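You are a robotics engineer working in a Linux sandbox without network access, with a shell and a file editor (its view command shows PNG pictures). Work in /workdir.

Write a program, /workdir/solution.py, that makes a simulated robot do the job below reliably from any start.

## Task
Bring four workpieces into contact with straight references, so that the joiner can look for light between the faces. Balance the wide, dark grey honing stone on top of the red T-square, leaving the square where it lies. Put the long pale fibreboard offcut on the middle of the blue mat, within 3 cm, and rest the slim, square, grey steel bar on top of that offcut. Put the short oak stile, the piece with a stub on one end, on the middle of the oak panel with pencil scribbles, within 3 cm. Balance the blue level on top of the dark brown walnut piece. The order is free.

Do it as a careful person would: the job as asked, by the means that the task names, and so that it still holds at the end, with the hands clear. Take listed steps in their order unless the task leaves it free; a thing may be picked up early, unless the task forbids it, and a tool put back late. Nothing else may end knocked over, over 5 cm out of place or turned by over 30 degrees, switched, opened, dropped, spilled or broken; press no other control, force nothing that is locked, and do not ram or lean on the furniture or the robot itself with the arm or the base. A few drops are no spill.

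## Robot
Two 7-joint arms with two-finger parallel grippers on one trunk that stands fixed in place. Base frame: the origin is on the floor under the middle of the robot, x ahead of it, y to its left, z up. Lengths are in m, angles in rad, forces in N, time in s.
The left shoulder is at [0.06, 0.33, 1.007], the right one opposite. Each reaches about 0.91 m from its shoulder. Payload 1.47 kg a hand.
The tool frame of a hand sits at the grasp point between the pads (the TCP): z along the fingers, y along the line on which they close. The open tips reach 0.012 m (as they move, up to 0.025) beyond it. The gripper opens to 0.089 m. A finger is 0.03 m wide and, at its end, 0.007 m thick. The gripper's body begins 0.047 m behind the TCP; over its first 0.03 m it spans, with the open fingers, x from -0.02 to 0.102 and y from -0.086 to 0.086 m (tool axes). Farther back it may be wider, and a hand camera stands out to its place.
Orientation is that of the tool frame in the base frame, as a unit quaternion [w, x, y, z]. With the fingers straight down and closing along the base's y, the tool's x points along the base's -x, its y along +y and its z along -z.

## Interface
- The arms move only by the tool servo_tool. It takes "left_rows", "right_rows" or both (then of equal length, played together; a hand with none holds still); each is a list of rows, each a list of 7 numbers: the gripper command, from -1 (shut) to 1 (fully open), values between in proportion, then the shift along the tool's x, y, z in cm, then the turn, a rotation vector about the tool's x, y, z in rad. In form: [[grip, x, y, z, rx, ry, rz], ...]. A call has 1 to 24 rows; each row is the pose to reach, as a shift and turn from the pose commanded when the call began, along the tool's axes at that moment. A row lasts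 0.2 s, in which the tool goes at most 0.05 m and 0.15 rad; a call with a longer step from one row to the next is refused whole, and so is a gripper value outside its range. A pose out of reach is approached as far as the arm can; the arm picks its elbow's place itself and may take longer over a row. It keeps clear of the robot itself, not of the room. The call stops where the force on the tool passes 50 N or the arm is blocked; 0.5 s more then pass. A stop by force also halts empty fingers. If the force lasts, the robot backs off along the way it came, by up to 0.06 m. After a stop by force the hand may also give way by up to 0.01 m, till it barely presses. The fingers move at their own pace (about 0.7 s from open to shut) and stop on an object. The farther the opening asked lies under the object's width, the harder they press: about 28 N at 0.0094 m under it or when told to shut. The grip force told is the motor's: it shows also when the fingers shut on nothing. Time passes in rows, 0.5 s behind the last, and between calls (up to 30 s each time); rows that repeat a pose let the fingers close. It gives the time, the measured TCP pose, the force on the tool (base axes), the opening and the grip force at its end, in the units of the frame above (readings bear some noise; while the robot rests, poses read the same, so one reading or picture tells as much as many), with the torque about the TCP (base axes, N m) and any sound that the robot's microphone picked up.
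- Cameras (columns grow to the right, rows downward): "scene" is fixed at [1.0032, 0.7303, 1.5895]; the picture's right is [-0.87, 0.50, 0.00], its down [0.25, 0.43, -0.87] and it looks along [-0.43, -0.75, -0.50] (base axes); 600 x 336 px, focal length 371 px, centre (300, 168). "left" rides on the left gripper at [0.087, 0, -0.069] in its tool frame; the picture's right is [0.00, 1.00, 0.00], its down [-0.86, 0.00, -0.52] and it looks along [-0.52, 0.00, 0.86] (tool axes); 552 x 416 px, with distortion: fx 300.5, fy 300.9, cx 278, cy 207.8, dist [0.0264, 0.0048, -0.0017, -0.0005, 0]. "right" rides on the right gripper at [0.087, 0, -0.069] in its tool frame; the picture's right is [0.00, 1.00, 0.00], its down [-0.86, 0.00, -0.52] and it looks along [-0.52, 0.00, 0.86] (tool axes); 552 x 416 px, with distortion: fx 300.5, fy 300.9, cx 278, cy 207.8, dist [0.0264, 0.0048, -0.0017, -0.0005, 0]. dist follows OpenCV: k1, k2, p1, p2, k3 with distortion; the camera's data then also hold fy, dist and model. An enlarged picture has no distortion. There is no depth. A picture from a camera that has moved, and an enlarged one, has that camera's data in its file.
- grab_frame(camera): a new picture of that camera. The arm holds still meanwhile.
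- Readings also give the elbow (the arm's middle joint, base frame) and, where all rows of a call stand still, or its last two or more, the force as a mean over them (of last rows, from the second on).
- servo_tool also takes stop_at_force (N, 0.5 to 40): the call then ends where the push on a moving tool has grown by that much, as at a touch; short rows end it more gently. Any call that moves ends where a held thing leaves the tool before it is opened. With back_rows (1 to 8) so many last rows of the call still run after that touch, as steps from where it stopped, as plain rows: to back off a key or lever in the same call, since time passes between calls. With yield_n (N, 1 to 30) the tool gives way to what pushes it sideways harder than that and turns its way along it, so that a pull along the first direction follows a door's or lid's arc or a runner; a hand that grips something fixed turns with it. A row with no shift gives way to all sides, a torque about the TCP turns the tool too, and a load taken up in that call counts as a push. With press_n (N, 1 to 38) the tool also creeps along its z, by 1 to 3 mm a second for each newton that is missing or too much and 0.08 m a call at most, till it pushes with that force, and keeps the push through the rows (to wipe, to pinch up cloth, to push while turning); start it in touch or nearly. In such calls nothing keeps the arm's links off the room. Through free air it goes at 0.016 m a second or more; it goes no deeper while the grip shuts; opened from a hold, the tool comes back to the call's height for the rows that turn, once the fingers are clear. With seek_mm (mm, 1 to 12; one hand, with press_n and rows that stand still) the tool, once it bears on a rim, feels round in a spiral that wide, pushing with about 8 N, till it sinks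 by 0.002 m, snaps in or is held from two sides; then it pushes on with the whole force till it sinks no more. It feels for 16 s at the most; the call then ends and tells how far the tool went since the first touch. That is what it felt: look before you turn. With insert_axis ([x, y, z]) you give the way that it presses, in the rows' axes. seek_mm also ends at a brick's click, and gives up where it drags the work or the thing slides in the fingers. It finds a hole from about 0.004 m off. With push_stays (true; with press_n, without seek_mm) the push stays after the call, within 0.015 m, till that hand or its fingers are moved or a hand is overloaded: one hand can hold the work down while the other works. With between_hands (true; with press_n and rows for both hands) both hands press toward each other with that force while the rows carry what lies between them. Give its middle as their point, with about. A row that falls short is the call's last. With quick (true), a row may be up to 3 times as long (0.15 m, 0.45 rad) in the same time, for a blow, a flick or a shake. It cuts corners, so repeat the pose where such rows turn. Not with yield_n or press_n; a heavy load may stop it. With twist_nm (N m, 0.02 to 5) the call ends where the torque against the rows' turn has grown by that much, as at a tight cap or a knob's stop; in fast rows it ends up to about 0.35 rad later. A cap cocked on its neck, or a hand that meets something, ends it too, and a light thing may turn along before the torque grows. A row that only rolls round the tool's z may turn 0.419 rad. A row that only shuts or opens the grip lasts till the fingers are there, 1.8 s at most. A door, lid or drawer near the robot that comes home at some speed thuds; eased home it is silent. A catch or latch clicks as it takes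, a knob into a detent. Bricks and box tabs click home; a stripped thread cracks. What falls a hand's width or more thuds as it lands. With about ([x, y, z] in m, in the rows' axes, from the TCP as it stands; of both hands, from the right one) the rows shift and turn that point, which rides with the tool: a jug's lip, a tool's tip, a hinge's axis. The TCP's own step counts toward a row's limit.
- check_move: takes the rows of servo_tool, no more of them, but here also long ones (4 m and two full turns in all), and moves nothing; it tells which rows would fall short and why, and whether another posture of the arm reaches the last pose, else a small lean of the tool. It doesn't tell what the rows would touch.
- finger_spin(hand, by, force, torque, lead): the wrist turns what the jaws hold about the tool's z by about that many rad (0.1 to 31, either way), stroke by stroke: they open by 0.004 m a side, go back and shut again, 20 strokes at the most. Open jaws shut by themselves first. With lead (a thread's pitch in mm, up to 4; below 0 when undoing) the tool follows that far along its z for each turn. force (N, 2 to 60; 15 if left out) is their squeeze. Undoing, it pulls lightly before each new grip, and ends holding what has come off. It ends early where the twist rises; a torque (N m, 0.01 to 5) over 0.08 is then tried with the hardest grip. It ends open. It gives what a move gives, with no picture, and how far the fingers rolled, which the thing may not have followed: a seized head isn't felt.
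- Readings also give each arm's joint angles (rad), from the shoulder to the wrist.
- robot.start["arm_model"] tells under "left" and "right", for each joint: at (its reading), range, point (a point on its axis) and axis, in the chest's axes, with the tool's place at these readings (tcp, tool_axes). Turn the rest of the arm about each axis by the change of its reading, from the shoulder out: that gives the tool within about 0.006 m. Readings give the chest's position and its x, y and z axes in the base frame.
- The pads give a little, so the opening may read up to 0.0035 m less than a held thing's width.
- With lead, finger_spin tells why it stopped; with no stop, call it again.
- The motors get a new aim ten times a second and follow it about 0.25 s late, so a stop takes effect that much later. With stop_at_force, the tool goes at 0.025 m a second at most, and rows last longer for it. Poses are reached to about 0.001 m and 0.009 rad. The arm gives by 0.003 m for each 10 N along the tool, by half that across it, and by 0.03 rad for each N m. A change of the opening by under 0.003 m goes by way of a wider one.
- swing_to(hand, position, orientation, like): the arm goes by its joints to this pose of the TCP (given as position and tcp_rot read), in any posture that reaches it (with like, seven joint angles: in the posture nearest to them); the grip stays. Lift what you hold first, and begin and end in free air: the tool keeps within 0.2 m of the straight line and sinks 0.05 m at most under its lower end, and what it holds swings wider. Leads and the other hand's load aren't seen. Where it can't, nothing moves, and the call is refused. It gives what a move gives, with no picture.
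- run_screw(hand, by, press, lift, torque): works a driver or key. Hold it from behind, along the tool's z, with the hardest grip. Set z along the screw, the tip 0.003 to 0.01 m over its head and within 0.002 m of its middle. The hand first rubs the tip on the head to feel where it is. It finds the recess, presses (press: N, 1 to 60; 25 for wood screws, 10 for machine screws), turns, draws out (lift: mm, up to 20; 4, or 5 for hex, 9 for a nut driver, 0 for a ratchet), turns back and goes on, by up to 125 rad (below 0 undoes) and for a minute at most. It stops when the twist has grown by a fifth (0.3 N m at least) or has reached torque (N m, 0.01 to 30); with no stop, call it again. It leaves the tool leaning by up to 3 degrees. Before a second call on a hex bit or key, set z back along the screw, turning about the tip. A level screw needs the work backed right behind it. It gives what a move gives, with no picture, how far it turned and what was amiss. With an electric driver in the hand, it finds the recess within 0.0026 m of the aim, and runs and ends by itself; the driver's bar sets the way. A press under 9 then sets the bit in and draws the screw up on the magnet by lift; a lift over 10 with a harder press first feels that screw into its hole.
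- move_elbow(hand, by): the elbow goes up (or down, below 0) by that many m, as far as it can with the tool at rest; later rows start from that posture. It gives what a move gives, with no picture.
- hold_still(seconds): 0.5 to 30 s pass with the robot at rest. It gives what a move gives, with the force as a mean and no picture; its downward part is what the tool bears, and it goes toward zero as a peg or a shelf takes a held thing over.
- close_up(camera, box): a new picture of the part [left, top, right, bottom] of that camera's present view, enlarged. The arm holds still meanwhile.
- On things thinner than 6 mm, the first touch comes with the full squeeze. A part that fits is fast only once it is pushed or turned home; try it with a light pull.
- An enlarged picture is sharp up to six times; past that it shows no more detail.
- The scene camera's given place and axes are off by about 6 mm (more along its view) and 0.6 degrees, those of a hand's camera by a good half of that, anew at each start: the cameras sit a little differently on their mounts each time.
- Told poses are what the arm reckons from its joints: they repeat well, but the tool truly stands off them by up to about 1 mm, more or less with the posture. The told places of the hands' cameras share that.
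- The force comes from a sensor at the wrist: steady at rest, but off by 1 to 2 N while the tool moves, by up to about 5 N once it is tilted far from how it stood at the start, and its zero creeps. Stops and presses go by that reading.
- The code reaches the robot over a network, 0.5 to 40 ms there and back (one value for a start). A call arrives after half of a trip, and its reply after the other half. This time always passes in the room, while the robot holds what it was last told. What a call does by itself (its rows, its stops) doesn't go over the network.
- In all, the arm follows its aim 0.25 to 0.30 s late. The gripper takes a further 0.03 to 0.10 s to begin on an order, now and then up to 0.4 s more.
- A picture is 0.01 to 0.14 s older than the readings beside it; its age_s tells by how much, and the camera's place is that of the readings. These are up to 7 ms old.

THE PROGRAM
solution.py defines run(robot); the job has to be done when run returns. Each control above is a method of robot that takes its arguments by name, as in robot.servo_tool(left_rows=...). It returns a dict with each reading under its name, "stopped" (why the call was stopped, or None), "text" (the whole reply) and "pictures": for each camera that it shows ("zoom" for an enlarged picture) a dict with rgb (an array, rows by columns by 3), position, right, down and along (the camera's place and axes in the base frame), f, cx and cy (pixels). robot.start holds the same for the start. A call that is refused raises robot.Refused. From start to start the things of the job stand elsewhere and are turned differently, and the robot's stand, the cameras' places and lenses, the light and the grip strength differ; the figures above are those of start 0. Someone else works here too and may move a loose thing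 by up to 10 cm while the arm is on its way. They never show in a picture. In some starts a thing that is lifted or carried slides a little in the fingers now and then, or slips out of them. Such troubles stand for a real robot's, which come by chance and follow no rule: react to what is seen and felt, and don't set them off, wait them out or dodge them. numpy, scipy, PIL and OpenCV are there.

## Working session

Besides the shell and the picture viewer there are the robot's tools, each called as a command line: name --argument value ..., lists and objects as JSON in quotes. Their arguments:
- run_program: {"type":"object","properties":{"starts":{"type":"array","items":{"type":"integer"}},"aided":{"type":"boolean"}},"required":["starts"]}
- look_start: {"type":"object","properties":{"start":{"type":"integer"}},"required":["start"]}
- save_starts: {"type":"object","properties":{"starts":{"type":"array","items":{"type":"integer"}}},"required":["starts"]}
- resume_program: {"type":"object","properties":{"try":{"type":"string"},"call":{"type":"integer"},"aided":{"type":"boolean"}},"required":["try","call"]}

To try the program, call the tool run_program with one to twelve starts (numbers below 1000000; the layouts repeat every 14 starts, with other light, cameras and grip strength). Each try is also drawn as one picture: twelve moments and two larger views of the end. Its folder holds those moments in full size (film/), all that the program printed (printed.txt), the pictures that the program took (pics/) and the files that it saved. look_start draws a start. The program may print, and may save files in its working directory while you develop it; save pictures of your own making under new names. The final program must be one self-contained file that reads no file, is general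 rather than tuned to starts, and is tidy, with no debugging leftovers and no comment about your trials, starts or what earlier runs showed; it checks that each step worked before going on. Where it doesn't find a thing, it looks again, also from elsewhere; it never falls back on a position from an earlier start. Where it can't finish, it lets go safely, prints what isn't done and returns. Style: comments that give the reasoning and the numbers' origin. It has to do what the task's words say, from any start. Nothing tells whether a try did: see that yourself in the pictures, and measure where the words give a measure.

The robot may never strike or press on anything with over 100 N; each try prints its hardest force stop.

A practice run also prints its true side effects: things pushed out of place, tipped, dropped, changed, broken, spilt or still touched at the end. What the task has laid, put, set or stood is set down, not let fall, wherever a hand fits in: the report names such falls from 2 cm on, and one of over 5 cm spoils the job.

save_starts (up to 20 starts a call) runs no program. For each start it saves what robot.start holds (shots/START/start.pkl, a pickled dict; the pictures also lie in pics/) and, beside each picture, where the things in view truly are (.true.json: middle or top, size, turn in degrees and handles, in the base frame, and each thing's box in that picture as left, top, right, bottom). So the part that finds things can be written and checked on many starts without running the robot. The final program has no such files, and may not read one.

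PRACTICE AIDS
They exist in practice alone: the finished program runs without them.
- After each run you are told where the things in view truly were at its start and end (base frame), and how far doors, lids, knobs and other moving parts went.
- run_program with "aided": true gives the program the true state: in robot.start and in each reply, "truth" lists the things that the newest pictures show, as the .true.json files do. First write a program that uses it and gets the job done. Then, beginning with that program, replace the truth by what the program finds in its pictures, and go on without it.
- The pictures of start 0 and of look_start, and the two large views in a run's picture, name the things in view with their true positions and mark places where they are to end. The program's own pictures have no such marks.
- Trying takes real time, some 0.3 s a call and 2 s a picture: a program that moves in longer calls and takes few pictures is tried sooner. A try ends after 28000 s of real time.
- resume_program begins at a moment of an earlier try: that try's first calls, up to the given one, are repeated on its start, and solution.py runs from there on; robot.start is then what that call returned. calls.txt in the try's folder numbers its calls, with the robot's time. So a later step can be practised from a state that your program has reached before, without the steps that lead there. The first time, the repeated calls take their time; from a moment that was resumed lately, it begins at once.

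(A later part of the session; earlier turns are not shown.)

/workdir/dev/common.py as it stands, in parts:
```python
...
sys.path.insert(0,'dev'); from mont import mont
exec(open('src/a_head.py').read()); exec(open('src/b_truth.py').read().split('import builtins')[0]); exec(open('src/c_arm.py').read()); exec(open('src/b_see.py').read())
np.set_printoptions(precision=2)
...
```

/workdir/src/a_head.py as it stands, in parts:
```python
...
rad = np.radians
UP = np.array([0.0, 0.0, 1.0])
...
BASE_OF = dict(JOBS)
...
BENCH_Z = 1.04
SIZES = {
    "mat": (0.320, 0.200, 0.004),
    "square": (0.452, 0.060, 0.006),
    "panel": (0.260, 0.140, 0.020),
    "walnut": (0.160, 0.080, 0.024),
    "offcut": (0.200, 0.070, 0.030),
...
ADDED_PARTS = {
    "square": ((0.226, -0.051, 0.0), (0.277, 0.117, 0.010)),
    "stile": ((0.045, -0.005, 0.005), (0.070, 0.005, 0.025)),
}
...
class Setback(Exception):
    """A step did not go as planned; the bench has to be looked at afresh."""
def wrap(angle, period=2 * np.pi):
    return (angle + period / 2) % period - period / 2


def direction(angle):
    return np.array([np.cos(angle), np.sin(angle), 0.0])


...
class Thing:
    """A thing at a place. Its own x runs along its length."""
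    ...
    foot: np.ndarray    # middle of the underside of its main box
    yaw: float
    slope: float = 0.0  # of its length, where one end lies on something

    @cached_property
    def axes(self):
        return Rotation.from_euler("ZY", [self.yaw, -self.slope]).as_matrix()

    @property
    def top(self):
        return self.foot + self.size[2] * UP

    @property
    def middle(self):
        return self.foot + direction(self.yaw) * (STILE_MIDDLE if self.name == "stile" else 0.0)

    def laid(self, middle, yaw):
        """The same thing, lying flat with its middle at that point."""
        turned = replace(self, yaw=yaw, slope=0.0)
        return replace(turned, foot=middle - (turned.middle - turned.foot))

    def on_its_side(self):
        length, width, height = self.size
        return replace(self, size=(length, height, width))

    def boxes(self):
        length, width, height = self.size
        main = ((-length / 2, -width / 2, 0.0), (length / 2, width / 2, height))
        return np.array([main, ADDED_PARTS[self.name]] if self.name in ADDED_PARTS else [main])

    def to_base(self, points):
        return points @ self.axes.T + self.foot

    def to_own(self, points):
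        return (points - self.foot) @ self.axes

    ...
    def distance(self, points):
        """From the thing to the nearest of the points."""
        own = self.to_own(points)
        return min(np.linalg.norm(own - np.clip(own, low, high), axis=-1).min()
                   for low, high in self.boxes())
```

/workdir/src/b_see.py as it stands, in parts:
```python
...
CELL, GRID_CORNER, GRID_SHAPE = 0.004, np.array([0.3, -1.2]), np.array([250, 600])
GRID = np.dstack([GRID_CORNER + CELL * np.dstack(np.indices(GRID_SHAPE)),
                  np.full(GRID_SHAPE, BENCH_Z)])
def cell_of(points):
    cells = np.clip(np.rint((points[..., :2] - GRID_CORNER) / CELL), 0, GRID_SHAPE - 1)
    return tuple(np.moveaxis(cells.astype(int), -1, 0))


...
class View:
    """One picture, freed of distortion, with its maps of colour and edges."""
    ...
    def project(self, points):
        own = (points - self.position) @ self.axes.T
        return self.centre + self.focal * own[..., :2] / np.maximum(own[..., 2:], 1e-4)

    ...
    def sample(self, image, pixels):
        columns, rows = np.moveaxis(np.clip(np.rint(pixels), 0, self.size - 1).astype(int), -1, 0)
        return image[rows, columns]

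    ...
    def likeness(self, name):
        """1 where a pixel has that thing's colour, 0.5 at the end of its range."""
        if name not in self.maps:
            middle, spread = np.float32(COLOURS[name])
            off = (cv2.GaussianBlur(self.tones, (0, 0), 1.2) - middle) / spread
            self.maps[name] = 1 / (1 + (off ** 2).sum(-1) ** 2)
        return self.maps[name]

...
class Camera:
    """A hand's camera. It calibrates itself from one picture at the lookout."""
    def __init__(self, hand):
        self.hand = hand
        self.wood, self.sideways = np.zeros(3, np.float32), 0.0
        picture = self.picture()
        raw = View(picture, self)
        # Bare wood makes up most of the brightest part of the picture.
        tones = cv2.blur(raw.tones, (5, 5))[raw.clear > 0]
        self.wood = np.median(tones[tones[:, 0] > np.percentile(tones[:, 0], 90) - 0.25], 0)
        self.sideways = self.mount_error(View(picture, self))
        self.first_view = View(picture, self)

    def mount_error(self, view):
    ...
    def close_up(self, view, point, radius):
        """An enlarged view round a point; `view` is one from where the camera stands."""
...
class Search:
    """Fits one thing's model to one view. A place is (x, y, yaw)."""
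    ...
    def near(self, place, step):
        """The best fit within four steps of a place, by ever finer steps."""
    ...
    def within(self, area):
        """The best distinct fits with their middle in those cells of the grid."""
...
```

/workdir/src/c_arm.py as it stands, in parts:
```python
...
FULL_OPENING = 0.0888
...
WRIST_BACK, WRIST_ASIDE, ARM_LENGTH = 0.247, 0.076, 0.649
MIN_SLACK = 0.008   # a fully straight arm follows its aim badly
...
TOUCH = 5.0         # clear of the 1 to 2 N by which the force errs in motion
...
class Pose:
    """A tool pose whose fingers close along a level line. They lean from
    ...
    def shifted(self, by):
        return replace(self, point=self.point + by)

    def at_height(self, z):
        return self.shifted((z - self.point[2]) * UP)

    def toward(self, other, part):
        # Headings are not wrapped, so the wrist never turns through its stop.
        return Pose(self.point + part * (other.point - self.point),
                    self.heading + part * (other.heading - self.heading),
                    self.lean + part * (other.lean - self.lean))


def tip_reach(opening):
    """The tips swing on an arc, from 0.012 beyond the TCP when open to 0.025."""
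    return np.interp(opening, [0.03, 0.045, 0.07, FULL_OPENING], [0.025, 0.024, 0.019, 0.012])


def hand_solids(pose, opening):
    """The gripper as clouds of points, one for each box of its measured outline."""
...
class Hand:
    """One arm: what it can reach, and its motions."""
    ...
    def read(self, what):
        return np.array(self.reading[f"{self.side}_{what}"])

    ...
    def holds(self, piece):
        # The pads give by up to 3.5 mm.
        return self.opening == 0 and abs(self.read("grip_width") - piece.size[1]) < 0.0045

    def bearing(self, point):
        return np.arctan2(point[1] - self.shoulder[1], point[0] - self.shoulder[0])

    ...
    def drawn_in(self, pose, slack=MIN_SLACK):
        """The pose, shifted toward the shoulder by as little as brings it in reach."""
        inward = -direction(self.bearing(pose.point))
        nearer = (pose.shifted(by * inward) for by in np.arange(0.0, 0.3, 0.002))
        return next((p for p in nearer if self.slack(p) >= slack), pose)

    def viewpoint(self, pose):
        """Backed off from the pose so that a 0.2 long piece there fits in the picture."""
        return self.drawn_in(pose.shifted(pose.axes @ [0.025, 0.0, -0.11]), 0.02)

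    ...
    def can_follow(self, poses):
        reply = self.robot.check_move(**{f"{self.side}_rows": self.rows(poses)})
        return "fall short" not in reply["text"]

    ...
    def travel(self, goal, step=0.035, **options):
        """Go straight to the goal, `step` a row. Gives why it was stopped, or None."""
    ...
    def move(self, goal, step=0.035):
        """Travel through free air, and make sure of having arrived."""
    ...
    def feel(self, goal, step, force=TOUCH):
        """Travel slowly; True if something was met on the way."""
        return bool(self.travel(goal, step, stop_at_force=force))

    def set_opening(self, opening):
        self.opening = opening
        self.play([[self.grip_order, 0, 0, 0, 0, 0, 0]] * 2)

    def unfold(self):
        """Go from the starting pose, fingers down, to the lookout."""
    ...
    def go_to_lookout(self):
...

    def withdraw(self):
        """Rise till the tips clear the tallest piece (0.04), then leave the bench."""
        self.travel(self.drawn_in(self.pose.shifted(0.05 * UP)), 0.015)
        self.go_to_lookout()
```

```bash
cd /workdir && python3 - <<'EOF'
import re
def sub(path, old, new):
    s = open(path).read(); assert s.count(old) == 1, (path, old, s.count(old)); open(path, 'w').write(s.replace(old, new))
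sub('src/c_arm.py', 'return "fall short" not in reply["text"]', 'return f"{self.side} hand would fall short" not in reply["text"]')
sub('src/c_arm.py', '''    def withdraw(self):
        """Rise till the tips clear the tallest piece (0.04), then leave the bench."""
        self.travel(self.drawn_in(self.pose.shifted(0.05 * UP)), 0.015)
        self.go_to_lookout()
''', '''    def rise(self):
        """Go up till the tips clear the tallest piece (0.04)."""
        self.travel(self.drawn_in(self.pose.shifted(0.05 * UP)), 0.015)
''')
sub('src/b_see.py', "        self.first_view = View(picture, self)\n", "")
sub('src/a_head.py', '''    @property
    def top(self):''', '''    @property
    def place(self):
        return np.r_[self.foot[:2], self.yaw]

    @property
    def top(self):''')
sub('src/a_head.py', '''    def on_its_side(self):''', '''    def spot_for(self, piece):
        """Where a piece's middle belongs on this base: on its middle, or on the
        nearest point of the blade's middle line that keeps it off the stock."""
        play = 0.14 if self.name == "square" else 0.0
        return self.top + np.clip(self.to_own(piece.middle)[0], -play, play) * direction(self.yaw)

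    def on_its_side(self):''')
EOF
cat > src/c_bench.py <<'EOF'


# Two thirds of the 3 cm that the task allows, and of the blade's half width.
TOLERANCE = 0.02


class Bench:
    """What lies where."""

    def __init__(self, hands):
        self.hands = hands
        self.cameras = {hand: Camera(hand) for hand in hands}
        self.area = np.zeros(GRID_SHAPE, np.uint8)  # 1 in the cells of its top
        self.order = list(SIZES)    # a thing can lie only on those before it
        self.things = {}            # as last seen or handled
        self.sightings = {}         # of the last survey

    def survey(self):
        """Find all things afresh; those that do not show, from other lookouts too."""
        self.sightings = {}
        self.look()
        for heading in rad([30, -30]):
            if not self.shows(*SIZES):
                for hand in self.hands:
                    hand.travel(replace(hand.lookout, heading=heading).shifted(0.1 * direction(heading)))
                self.look()
                for hand in self.hands:
                    hand.go_to_lookout()

    def look(self):
        views = [camera.view() for camera in self.cameras.values()]
        bare = np.any([view.sample(view.likeness("bench") * view.clear, view.project(GRID)) > 0.5
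                       for view in views], 0)
        # Patches under 9 cells wide are rails and specks, not the top.
        bare = cv2.morphologyEx(np.uint8(bare), cv2.MORPH_OPEN, np.ones((9, 9)))
        if bare.any():
            cv2.fillConvexPoly(self.area, cv2.convexHull(cv2.findNonZero(bare)), 1)
        for name in self.order:
            sighting = self.sightings.get(name) or self.find(name, views)
            if sighting:
                self.sightings[name], self.things[name] = sighting, sighting.thing

    def find(self, name, views):
        known = self.things.get(name)
        model = known or Thing(name, SIZES[name], np.zeros(3), 0.0)
        base = self.sightings.get(BASE_OF.get(name))

        def rank(sighting):
            # The camera that saw the base is preferred: its errors then cancel
            # between the two. 0.15 is more than two full views differ by.
            return sighting.score + 0.15 * bool(base and sighting.view.camera is base.view.camera)

        searches = [self.search(view, model) for view in views]
        expected = [max((s.near(known.place, 0.004) for s in searches), key=rank)] if known else []
        found = sorted(expected + [f for s in searches for f in s.within(self.area)], key=rank)[::-1]
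        if found and found[0].sure:
            return found[0]
        # Doubtful spots are enlarged, 0.17 all round to take in the largest piece
        # a little way off. A piece that slipped may have rolled over.
        for doubt in expected + found[:2]:
            view = doubt.view.camera.close_up(doubt.view, doubt.thing.top, 0.17)
            nearby = np.linalg.norm(GRID - doubt.thing.foot, axis=-1) < 0.07
            models = [model, model.on_its_side()] if name in BASE_OF else [model]
            best = max((f for m in models for f in self.search(view, m).within(nearby)),
                       key=rank, default=None)
            if best and (best.sure or best.credible and doubt in expected):
                return best
        return None

    def search(self, view, thing):
        rank = self.order.index(thing.name)
        under, over = ([self.things[name] for name in names if name in self.things]
                       for names in (self.order[:rank], self.order[rank + 1:]))
        return Search(view, thing, under if thing.name in BASE_OF else [], over)

    def sight(self, hand, thing, step):
        """Look from where the hand stands for a thing at about that place."""
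        return self.search(self.cameras[hand].view(), thing).near(thing.place, step)

    def note_handled(self, piece):
        self.things[piece.name] = piece
        self.order.sort(key=lambda name: name == piece.name)

    def shows(self, *names):
        return all(name in self.sightings for name in names)

    def fault(self, name):
        """What the last survey showed to be amiss with that piece, or None."""
        base = BASE_OF[name]
        if not self.shows(name, base):
            return f"the {base if self.shows(name) else name} was not found"
        piece = self.things[name]
        off = piece.middle - self.things[base].spot_for(piece)
        if abs(off[2]) > 0.002 or abs(piece.slope) > 0.01:
            return f"it does not lie flat on the {base}"
        if np.linalg.norm(off) > TOLERANCE:
            return f"it lies {100 * np.linalg.norm(off):.1f} cm from the middle of the {base}"
        return None

    def others(self, piece):
        return [thing for thing in self.things.values() if thing.name != piece.name]

    def laden(self, piece):
        """Whether something lies on the piece, and not just beside it."""
        length, width, height = piece.size
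        spine = piece.to_base(np.linspace([-0.4 * length, 0, height], [0.4 * length, 0, height], 15))
        return any(thing.distance(spine) < min(width / 2, height) - 0.005 for thing in self.others(piece))

    def beyond(self, points):
        """How far the points reach along the bench past the references. Tools that
        have no model lie out there, the tall ones from 0.2 on."""
        ends = np.vstack([thing.points(1.0) for thing in self.things.values()])[:, 1]
        return max(points[:, 1].max() - ends.max(), ends.min() - points[:, 1].min())
EOF
cat > src/d_plan.py <<'EOF'


# -------------------------------------------------------------------- planning

TIP_GAP = 0.003     # under the fingertips; the tool truly stands up to 1 mm off
HOVER = 0.02        # under a carried piece: room for it to sag, yet a short fall if it slips
WRIST_RADIUS = 0.05
MAX_TRIES = 6       # for each piece


@dataclass(frozen=True, eq=False)
class Grip:
    """How a hand sits on a piece."""
    hand: Hand
    sense: int      # 1 if it heads along the piece's x, else -1
    lean: float
    back: float     # how far the TCP is behind the middle of the piece's main box
    raised: float   # how much higher than it need be
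    opening: float  # before and after

    def pose_for(self, piece):
        # The lowest corner of the pads is 0.016 from the tool's axis.
        lowest = tip_reach(piece.size[1]) * np.cos(self.lean) + 0.016 * np.sin(self.lean)
        point = piece.to_base(np.array([-self.sense * self.back, 0.0, TIP_GAP + self.raised + lowest]))
        return Pose(point, wrap(piece.yaw + np.arccos(self.sense)), self.lean + self.sense * piece.slope)

    def strain(self, piece):
        """A cost that grows as the arm nears full stretch, with the piece lifted,
        and as the wrist bends aside; infinite past what the joints allow."""
        pose = self.pose_for(piece)
        slack = self.hand.slack(pose.shifted(HOVER * UP))
        twist = abs(pose.heading - self.hand.bearing(pose.point))
        if slack < MIN_SLACK or twist > rad(140) or abs(pose.heading) > rad(165):
            return np.inf
        return 30 * max(0.0, 0.04 - slack) + 0.15 * twist ** 2 * (0.5 + self.lean)

    def fits(self, bench, piece):
        """Whether the hand, open or shut on the piece, stays 2 mm clear of all else."""
        pose = self.pose_for(piece)
        hand = np.vstack(hand_solids(pose, self.opening) + hand_solids(pose, piece.size[1]))
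        wrist = np.array([self.hand.wrist(pose), pose.point - WRIST_BACK * pose.axes[:, 2]])
        return (bench.beyond(wrist) < 0.16 - WRIST_RADIUS
                and all(points[:, 2].min() - BENCH_Z > room
                        and all(thing.distance(points) > room for thing in bench.others(piece))
                        for points, room in ((hand, 0.002), (wrist, 0.002 + WRIST_RADIUS))))


@dataclass(frozen=True, eq=False)
class Plan:
    grip: Grip
    piece: Thing
    placed: Thing   # the piece as it is to lie
    base: Thing     # None if it only goes to another place on the bench


def grips(bench, piece):
    """All grips with their costs. Best is upright, in the middle, deep and wide open."""
    leans, backs, off_middle = np.arange(0, 51, 10), (0.0, 0.015, -0.015), 100
    if piece.name == "stile":
        # The panel is far off, and the stile light enough to be held by its end.
        # Past 60 degrees the wrist would come down on the bench.
        leans, backs, off_middle = np.r_[leans, 55, 60], (0.0, 0.015, 0.03, 0.04), 15
    for hand, sense, lean, back, raised, spare in itertools.product(
            bench.hands, (1, -1), rad(leans), backs, (0.0, 0.008), (0.032, 0.014)):
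        grip = Grip(hand, sense, lean, back, raised, min(piece.size[1] + spare, FULL_OPENING))
        yield grip, lean ** 2 + off_middle * abs(back) + 2 * (raised > 0) + (spare < 0.03)


def places_on(bench, piece, base):
    """Ways to lay a piece on its base, with their costs. Best is centred and in line."""
    spots = [(base.top, 0.0)]
    if base.name == "square":
        spots += [(base.top + by * direction(base.yaw), 10 * abs(by)) for by in (-0.1, -0.05, 0.05, 0.1)]
    # The narrow pieces bear far better in line; for the others it is only neater.
    askew = {"level": 2.0, "bar": 2.0, "stile": 0.0}.get(piece.name, 0.4)
    places = [(piece.laid(spot, base.yaw + turn), cost + askew * abs(np.sin(turn)))
              for spot, cost in spots for turn in rad(np.arange(0, 360, 15))]
    if base.name == "panel":
        # At a stretch: straight out from the shoulder, and short, to be pushed on.
        for hand, turn, short in itertools.product(bench.hands, (0, np.pi), np.arange(0, 0.071, 0.005)):
            out = hand.bearing(base.top)
            places.append((piece.laid(base.top - short * direction(out), out + turn), 150 * short))
    others = [thing for thing in bench.others(piece) if thing is not base]
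    return [(placed, cost) for placed, cost in places
            if all(thing.distance(placed.points()) > 0.008 for thing in others)]


def awkwardness(bench, piece):
    """How far a piece lies from where the arm nearest to its base works at ease."""
    base = bench.things.get(BASE_OF[piece.name], piece)
    hand = min(bench.hands, key=lambda h: np.linalg.norm(base.foot - h.shoulder))
    return np.linalg.norm(hand.shoulder + 0.5 * direction(hand.bearing(base.foot)) - piece.foot)


def free_places(bench, piece):
    """Places on the bare bench, 0.03 clear of its edges and of other things."""
    inside = cv2.erode(bench.area, np.ones((15, 15))) > 0
    spots = GRID[::10, ::10][inside[::10, ::10]]
    places = []
    for spot, yaw in itertools.product(spots, rad([0, 90, 180, 270])):
        placed = piece.laid(spot, yaw)
        points = placed.points(0.03)
        if (inside[cell_of(points)].all() and bench.beyond(points) < 0
                and all(thing.distance(points) > 0.03 for thing in bench.others(piece))):
            places.append((placed, 20 * awkwardness(bench, placed)))
    return places


def carry_poses(bench, grip, piece, placed):
    """The two ends of the level way on which a piece clears all that it passes."""
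    way = np.linspace(piece.foot, placed.foot, 30)
    sweep = np.linalg.norm(piece.boxes()[..., :2], axis=-1).max() + 0.025
    tops = [thing.points(1.0)[:, 2].max() for thing in bench.others(piece) if thing.distance(way) < sweep]
    droop = abs(np.sin(piece.slope)) * piece.size[0] / 2
    level = max(tops + [piece.foot[2], placed.foot[2]]) + max(HOVER, droop + HOVER / 2)
    return [grip.hand.drawn_in(grip.pose_for(p).shifted((level - p.foot[2]) * UP)) for p in (piece, placed)]


def choose(bench, piece, places, base, tried):
    """The cheapest plan that has room for the hand and that the arm can follow."""
    if bench.laden(piece):
        return None
    options = []
    for grip, cost in grips(bench, piece):
        # What did not serve before is rather done in another way.
        cost += grip.strain(piece) + 0.5 * sum((g.hand, g.lean) == (grip.hand, grip.lean) for g in tried)
        if np.isfinite(cost) and grip.fits(bench, piece):
            heading = grip.pose_for(piece).heading
            options += [(cost + extra + grip.strain(placed) + 0.2 * abs(grip.pose_for(placed).heading - heading),
                         grip, placed) for placed, extra in places]
    options = sorted((option for option in options if np.isfinite(option[0])), key=lambda o: o[0])
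    roomy = ((grip, placed) for _, grip, placed in options if grip.fits(bench, placed))
    for grip, placed in itertools.islice(roomy, 100):
        hand, start = grip.hand, grip.pose_for(piece)
        lifted, arrived = carry_poses(bench, grip, piece, placed)
        if hand.can_follow([hand.pose.toward(hand.viewpoint(start), 0.5), hand.viewpoint(start), start,
                            *(lifted.toward(arrived, part) for part in np.linspace(0, 1, 5)),
                            grip.pose_for(placed)]):
            return Plan(grip, piece, placed, base)
    return None


def next_plans(bench, tried):
    """Plans, or None where there is none, in the order in which they are wanted."""
    pieces = [bench.things[name] for name in BASE_OF if bench.shows(name) and len(tried[name]) < MAX_TRIES]
    due = [piece for piece in pieces if bench.fault(piece.name) and bench.shows(BASE_OF[piece.name])
           and not (piece.name == "bar" and bench.fault("offcut"))]
    # A piece that gives trouble waits till the others have made room.
    due.sort(key=lambda piece: len(tried[piece.name]) // 3)
    for piece in due:
        base = bench.things[BASE_OF[piece.name]]
        yield choose(bench, piece, places_on(bench, piece, base), base, tried[piece.name])
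    for piece in due:
        # It can't be done in one move: bring the piece at least 0.05 nearer to the
        # arm that reaches the base, or else take away a piece that hems it in.
        nearer = [(placed, cost) for placed, cost in free_places(bench, piece)
                  if awkwardness(bench, placed) < awkwardness(bench, piece) - 0.05]
        yield choose(bench, piece, nearer, None, tried[piece.name])
        for other in pieces:
            if other is not piece and other.distance(piece.points()) < 0.028:
                yield choose(bench, other, free_places(bench, other), None, tried[other.name])
EOF
cat > src/e_job.py <<'EOF'


# --------------------------------------------------------------------- the job

def spot(bench, hand, thing, step, play):
    """The thing as the hand sees it now. It has to lie where it did, within
    `play` (along, across, yaw), for someone else may have moved it."""
    sighting = bench.sight(hand, thing, step)
    now = sighting.thing
    off = np.abs([*thing.to_own(now.foot)[:2], wrap(now.yaw - thing.yaw)])
    if not sighting.credible or np.any(off > play):
        raise Setback(f"the {thing.name} is not where it was seen")
    return now


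# Twice what two looks differ by: the lookout's and a near one, and two near ones.
# From right over a long piece its ends hardly show.
FROM_AFAR = dict(step=0.01, play=(0.035, 0.035, rad(12)))
FROM_NEAR = dict(step=0.005, play=(0.018, 0.007, rad(5)))


def pick(bench, grip, piece):
    hand = grip.hand
    hand.opening = grip.opening
    hand.move(hand.viewpoint(grip.pose_for(piece)))
    piece = spot(bench, hand, piece, **FROM_AFAR)
    pose = grip.pose_for(piece)
    hand.move(hand.drawn_in(pose.shifted((piece.size[2] + 0.012) * UP)))
    spot(bench, hand, piece, **FROM_NEAR)
    if hand.feel(pose, 0.005):
        raise Setback("the fingers met something on the way down")
    hand.set_opening(0.0)
    if not hand.holds(piece):
        piece = piece.on_its_side()     # the fingers tell that better than a picture
    if not hand.holds(piece):
        raise Setback(f"the fingers did not shut on the {piece.name}")
    spot(bench, hand, piece, **FROM_NEAR)
    bench.note_handled(piece)
    return piece


def carry(bench, grip, piece, placed):
    """Bring the piece over its place; gives it as it hangs there."""
    hand = grip.hand
    for pose, step in zip(carry_poses(bench, grip, piece, placed), (0.015, 0.025)):
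        hand.move(pose, step)
        if not hand.holds(piece):
            raise Setback(f"the {piece.name} slipped out")
    return replace(placed, foot=placed.foot + hand.pose.point - grip.pose_for(placed).point)


def lower(hand, pose, piece):
    """Lower the piece till it bears, slowly within 8 mm of where it should.
    False if nothing is there."""
    if not (hand.feel(pose.shifted(0.008 * UP), 0.005) or hand.feel(pose.shifted(-0.008 * UP), 0.0015)):
        return False
    if hand.holds(piece) and hand.pose.point[2] > pose.point[2] + 0.003:
        # A piece that has tilted in the fingers lands on one end; a push levels it.
        hand.feel(pose, 0.0015, 2 * TOUCH)
    return True


def lay_on_base(bench, grip, held, base):
    """Aim anew from close by and lower the piece. Gives the piece as it lies,
    or None if the base turns out not to be under it."""
    hand = grip.hand
    bench.note_handled(held)
    sighting = bench.sight(hand, base, 0.01)
    if sighting.colour < 0.45:
        return None
    if sighting.credible and sighting.seen > 0.4:   # less of an outline fixes it in one direction only
        base = sighting.thing
    placed = held.laid(base.spot_for(held), held.yaw)
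    pose = hand.drawn_in(grip.pose_for(placed))
    placed = replace(placed, foot=placed.foot + pose.point - grip.pose_for(placed).point)
    # Where the arm falls short, the weight must still come 0.01 inside the base's edge.
    if np.any(np.abs(base.to_own(placed.foot)[:2]) > np.array(base.size[:2]) / 2 - 0.01):
        return None
    hand.move(hand.drawn_in(pose.at_height(hand.pose.point[2])), 0.015)
    bench.things[base.name] = base
    return placed if lower(hand, pose, held) else None


def push_home(bench, grip, piece, base):
    """Slide a piece that was laid short on to the middle of its base. Ahead of the
    shut fingertips it gets 0.03 farther than between them."""
    hand = grip.hand
    hand.rise()
    hand.move(hand.viewpoint(grip.pose_for(piece)))
    base, piece = (spot(bench, hand, thing, **FROM_AFAR) for thing in (base, piece))
    ahead = grip.sense * direction(piece.yaw)
    tail = ((piece.foot - piece.points(1.0)) @ ahead).max()
    # At this lean the tips meet the piece's upper edge 0.027 ahead of the TCP.
    touching = replace(grip, lean=rad(60), back=tail + 0.027, raised=0.002).pose_for(piece)
    start = touching.shifted(-0.015 * ahead)
    end = hand.drawn_in(touching.shifted(((base.top - piece.middle) @ ahead) * ahead))
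    hand.set_opening(0.0)
    hand.move(start.shifted(0.04 * UP))
    bench.note_handled(replace(piece, foot=piece.foot + end.point - touching.point))
    if hand.feel(start, 0.005) or hand.feel(end, 0.003):
        raise Setback(f"the {piece.name} did not slide freely")
    hand.move(start, 0.015)


def carry_out(bench, plan):
    grip, hand = plan.grip, plan.grip.hand
    piece = pick(bench, grip, plan.piece)
    placed = piece.laid(plan.placed.middle, plan.placed.yaw)
    held = carry(bench, grip, piece, placed)
    if plan.base:
        placed = lay_on_base(bench, grip, held, plan.base)
    elif not lower(hand, grip.pose_for(placed), piece):
        placed = None
    if not placed:
        # The one place known to be free is where the piece came from.
        carry(bench, grip, replace(held, foot=held.foot - HOVER * UP), piece)
        bench.note_handled(piece)
        raise Setback("its place was not as seen before")
    hand.set_opening(grip.opening)
    bench.note_handled(placed)
    if plan.base and piece.name == "stile":
        base = bench.things[plan.base.name]
        if np.linalg.norm(base.top - placed.middle) > TOLERANCE / 2:
            push_home(bench, grip, placed, base)


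def let_go(grip):
    """Set down whatever is still between the fingers, and leave the bench."""
    hand = grip.hand
    if hand.opening == 0 and hand.read("grip_width") > 0.015:
        hand.feel(hand.pose.at_height(BENCH_Z + 0.015), 0.003)
    if hand.opening != grip.opening:
        hand.set_opening(grip.opening)
    hand.rise()
    hand.go_to_lookout()


def run(robot):
    hands = [Hand(robot, side) for side in ("left", "right")]
    for hand in hands:
        hand.unfold()
    bench = Bench(hands)
    tried = {name: [] for name in BASE_OF}
    while True:
        bench.survey()
        plan = next(filter(None, next_plans(bench, tried)), None)
        if plan is None:
            break
        tried[plan.piece.name].append(plan.grip)
        try:
            carry_out(bench, plan)
        except (Setback, robot.Refused) as setback:
            print(f"Setback with the {plan.piece.name}: {setback}")
        let_go(plan.grip)
    faults = [f"the {name}: {bench.fault(name)}" for name in BASE_OF if bench.fault(name)]
    print("Not done: " + "; ".join(faults) if faults else "All pieces lie on their references.")
EOF
cat > src/z_dev.py <<'EOF'

# ---- dev wrapper
import pickle, builtins, time, traceback
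np.set_printoptions(precision=3, suppress=True, linewidth=200)
TRUE = {"honing stone": "stone", "long t-square": "square", "fibreboard offcut": "offcut", "top side of the mat": "mat",
        "steel parallel block": "bar", "tenoned oak stile": "stile", "pencilled oak panel": "panel", "pocket level": "level", "walnut sample block": "walnut"}
def true_things(truth):
    out = {}
    for t in truth:
        n = TRUE.get(t["name"])
        if not n: continue
        c = np.array(t.get("centre", t.get("top")), float); yaw = rad(t["yaw"]) + {"stone": np.pi/2, "walnut": np.pi/2, "bar": np.pi/2, "level": np.pi/2, "stile": np.pi/2, "square": np.pi}.get(n, 0)
        c[2] -= {"mat": 0.004, "square": 0.004}.get(n, SIZES[n][2] / 2)
        if n == "stile": c -= 0.0125 * direction(yaw)
        if n == "square": c += -0.0255 * direction(yaw) - 0.033 * direction(yaw + np.pi/2)
        out[n] = Thing(n, SIZES[n], c, wrap(yaw))
    return out
def note(*a):
    with open("out.txt", "a") as f: builtins.print(*a, file=f)
def print(*a):
    note("PRINT", *a); builtins.print(str(a[0])[:110])
T, LOG, CALLS = {}, [], [0]
class Spy:
    def __init__(s, robot): s._r = robot; s.start = robot.start; s.Refused = robot.Refused
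    def __getattr__(s, name):
        def call(**k):
            r = getattr(s._r, name)(**k); CALLS[0] += 1
            if name in ("grab_frame", "close_up"): T.update(true_things(r.get("truth") or []))
            if name == "check_move" and "fall short" in r["text"]: note("     check:", r["text"][:140])
            if r.get("stopped") and "as much as was asked" not in r["stopped"]: note("     stopped:", r["stopped"][:140])
            return r
        return call
def describe(s):
    if s is None: return "NONE"
    t = T.get(s.thing.name); e = ""
    if t: e = "err %s %.1f" % (np.round(1000 * t.to_own(s.thing.foot)), np.degrees(wrap(s.thing.yaw - t.yaw, 2*np.pi if t.name in ADDED_PARTS else np.pi)))
    return "v%d %s%s %s sc %.2f col %.2f edge %.2f seen %.2f slope %.2f w %.3f %s" % (s.view.index, s.view.camera.hand.side[0], "Z" if s.view.zoom else "", s.thing.place, s.score, s.colour, s.edge, s.seen, s.thing.slope, s.thing.size[1], e)
def hook(owner, name, after):
    old = owner[name] if isinstance(owner, dict) else getattr(owner, name)
    def new(*a, **k):
        r = old(*a, **k); after(r, *a); return r
    owner.__setitem__(name, new) if isinstance(owner, dict) else setattr(owner, name, new)
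def on_view(r, v, picture, camera):
    h = camera.hand; v.zoom = "dist" not in picture
    if not LOG or LOG[-1]["pic"] is not picture:
        LOG.append(dict(pic=picture, truth={n: (t.foot, t.yaw) for n, t in T.items()}, side=h.side, point=h.read("position"), axes=h.axes, width=float(h.read("grip_width"))))
    v.index = len(LOG) - 1
def on_choose(p, bench, piece, *a):
    if p is None: return note("NOPLAN", piece.name)
    g = p.grip
    note("PLAN call", CALLS[0], piece.name, "->", p.base and p.base.name, g.hand.side, "lean %.0f back %.3f raised %.3f open %.3f pick %.0f place %.0f" % (np.degrees(g.lean), g.back, g.raised, g.opening, np.degrees(g.pose_for(p.piece).heading), np.degrees(g.pose_for(p.placed).heading)), p.placed.middle - (p.base.top if p.base else 0))
hook(View, "__init__", on_view)
hook(Bench, "find", lambda r, b, name, views: note("  find", name, describe(r)))
hook(Bench, "sight", lambda r, b, hand, thing, step: note("  sight", thing.name, describe(r), "off", np.round(1000 * thing.to_own(r.thing.foot)), "%.1f" % np.degrees(wrap(r.thing.yaw - thing.yaw))))
hook(Hand, "feel", lambda r, h, goal, *a: note("    feel", r, np.round(1000 * (h.pose.point - goal.point), 1), h.read("ft_force"), h.read("grip_width")))
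hook(globals(), "choose", on_choose)
_run = run
def run(robot):
    t0 = time.process_time()
    try: _run(Spy(robot))
    except Exception: note(traceback.format_exc()); raise
    finally: pickle.dump(LOG, open("log.pkl", "wb")); note("cpu %.0f" % (time.process_time() - t0))
EOF
sed -i '/^from collections import Counter$/d' src/a_head.py
cat > build.sh <<'EOF'
#!/bin/bash
cd /workdir
cat src/a_head.py src/c_arm.py > solution.py; echo >> solution.py
cat src/b_see.py src/c_bench.py src/d_plan.py src/e_job.py >> solution.py
cp solution.py dev/final.py
for extra in "$@"; do cat src/$extra.py >> solution.py; done
python3 -c "import ast;ast.parse(open('solution.py').read())" && wc -l solution.py
EOF
chmod +x build.sh && ./build.sh z_dev && python3 -c "import solution" && rm -rf __pycache__
```

```text
1126 solution.py
```

run_program --starts '[5,7,0]' --aided true

```text
start 5: the program ran to its end; ended at 334 s after 199 calls; force stops 0; side effects: none; picture: runs/007_start5/film.png
truly, at the start (base frame, m): honing stone middle [0.552, 0.119, 1.05], turned -1.0 degrees; long t-square middle [0.745, -0.04, 1.044], turned -90.0 degrees; fibreboard offcut middle [0.598, 0.468, 1.055], turned -90.0 degrees; top side of the mat top [0.79, 0.4, 1.044], turned -90.0 degrees; steel parallel block middle [0.615, -0.02, 1.051], turned -90.0 degrees; tenoned oak stile middle [0.573, -0.12, 1.055], turned -90.0 degrees; pencilled oak panel middle [0.986, -0.098, 1.05], turned -45.0 degrees; pocket level middle [0.63, -0.22, 1.051], turned -90.0 degrees; walnut sample block middle [0.702, -0.356, 1.052], turned -96.0 degrees
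truly, at the end (base frame, m): honing stone middle [0.781, -0.075, 1.056], turned -61.0 degrees; long t-square middle [0.745, -0.04, 1.044], turned -90.0 degrees; fibreboard offcut middle [0.799, 0.396, 1.059], turned -164.0 degrees; top side of the mat top [0.79, 0.4, 1.044], turned -90.0 degrees; steel parallel block middle [0.802, 0.4, 1.085], turned -75.0 degrees; tenoned oak stile middle [0.993, -0.095, 1.075], turned -75.0 degrees; pencilled oak panel middle [0.986, -0.098, 1.05], turned -45.0 degrees; pocket level middle [0.703, -0.359, 1.075], turned -96.0 degrees; walnut sample block middle [0.702, -0.356, 1.052], turned -96.0 degrees
Setback with the stile: stopped in row 8 (right hand): the held thing left the tool; the commanded pose is now
Setback with the stile: the stile slipped out
Setback with the stile: the stile is not where it was seen
Setback with the stile: stopped in row 5 (right hand): the held thing left the tool; the commanded pose is now
All pieces lie on their references.

start 7: the program ran to its end; ended at 198 s after 123 calls; force stops 0; side effects: none; picture: runs/007_start7/film.png
truly, at the start (base frame, m): honing stone middle [0.536, 0.51, 1.05], turned -85.0 degrees; long t-square middle [0.695, 0.21, 1.044], turned -90.0 degrees; fibreboard offcut middle [0.526, 0.661, 1.055], turned -90.0 degrees; top side of the mat top [0.74, 0.65, 1.044], turned -90.0 degrees; steel parallel block middle [0.565, 0.23, 1.051], turned -90.0 degrees; tenoned oak stile middle [0.523, 0.13, 1.055], turned -90.0 degrees; pencilled oak panel middle [0.893, 0.337, 1.05], turned -91.0 degrees; pocket level middle [0.58, 0.03, 1.051], turned -90.0 degrees; walnut sample block middle [0.508, -0.133, 1.052], turned 45.0 degrees
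truly, at the end (base frame, m): honing stone middle [0.726, 0.188, 1.056], turned -89.0 degrees; long t-square middle [0.695, 0.21, 1.044], turned -90.0 degrees; fibreboard offcut middle [0.74, 0.651, 1.059], turned -119.0 degrees; top side of the mat top [0.74, 0.65, 1.044], turned -90.0 degrees; steel parallel block middle [0.736, 0.651, 1.085], turned -30.0 degrees; tenoned oak stile middle [0.897, 0.337, 1.075], turned -90.0 degrees; pencilled oak panel middle [0.893, 0.337, 1.05], turned -91.0 degrees; pocket level middle [0.512, -0.133, 1.075], turned -134.0 degrees; walnut sample block middle [0.508, -0.133, 1.052], turned 45.0 degrees
Setback with the level: the level is not where it was seen
All pieces lie on their references.

start 0: the program ran to its end; ended at 202 s after 124 calls; force stops 0; side effects: none; picture: runs/007_start0/film.png
truly, at the start (base frame, m): honing stone middle [0.528, 0.017, 1.05], turned -158.0 degrees; long t-square middle [0.695, -0.19, 1.044], turned -90.0 degrees; fibreboard offcut middle [0.582, 0.26, 1.055], turned -90.0 degrees; top side of the mat top [0.74, 0.25, 1.044], turned -90.0 degrees; steel parallel block middle [0.565, -0.17, 1.051], turned -90.0 degrees; tenoned oak stile middle [0.522, -0.27, 1.055], turned -90.0 degrees; pencilled oak panel middle [0.915, -0.228, 1.05], turned -84.0 degrees; pocket level middle [0.58, -0.37, 1.051], turned -90.0 degrees; walnut sample block middle [0.581, -0.528, 1.052], turned -118.0 degrees
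truly, at the end (base frame, m): honing stone middle [0.722, -0.219, 1.056], turned 120.0 degrees; long t-square middle [0.695, -0.19, 1.044], turned -90.0 degrees; fibreboard offcut middle [0.739, 0.255, 1.059], turned -30.0 degrees; top side of the mat top [0.74, 0.25, 1.044], turned -90.0 degrees; steel parallel block middle [0.741, 0.258, 1.085], turned -119.0 degrees; tenoned oak stile middle [0.919, -0.231, 1.075], turned -84.0 degrees; pencilled oak panel middle [0.915, -0.228, 1.05], turned -84.0 degrees; pocket level middle [0.581, -0.53, 1.075], turned -118.0 degrees; walnut sample block middle [0.581, -0.528, 1.052], turned -118.0 degrees
Setback with the bar: the bar is not where it was seen
All pieces lie on their references.
```

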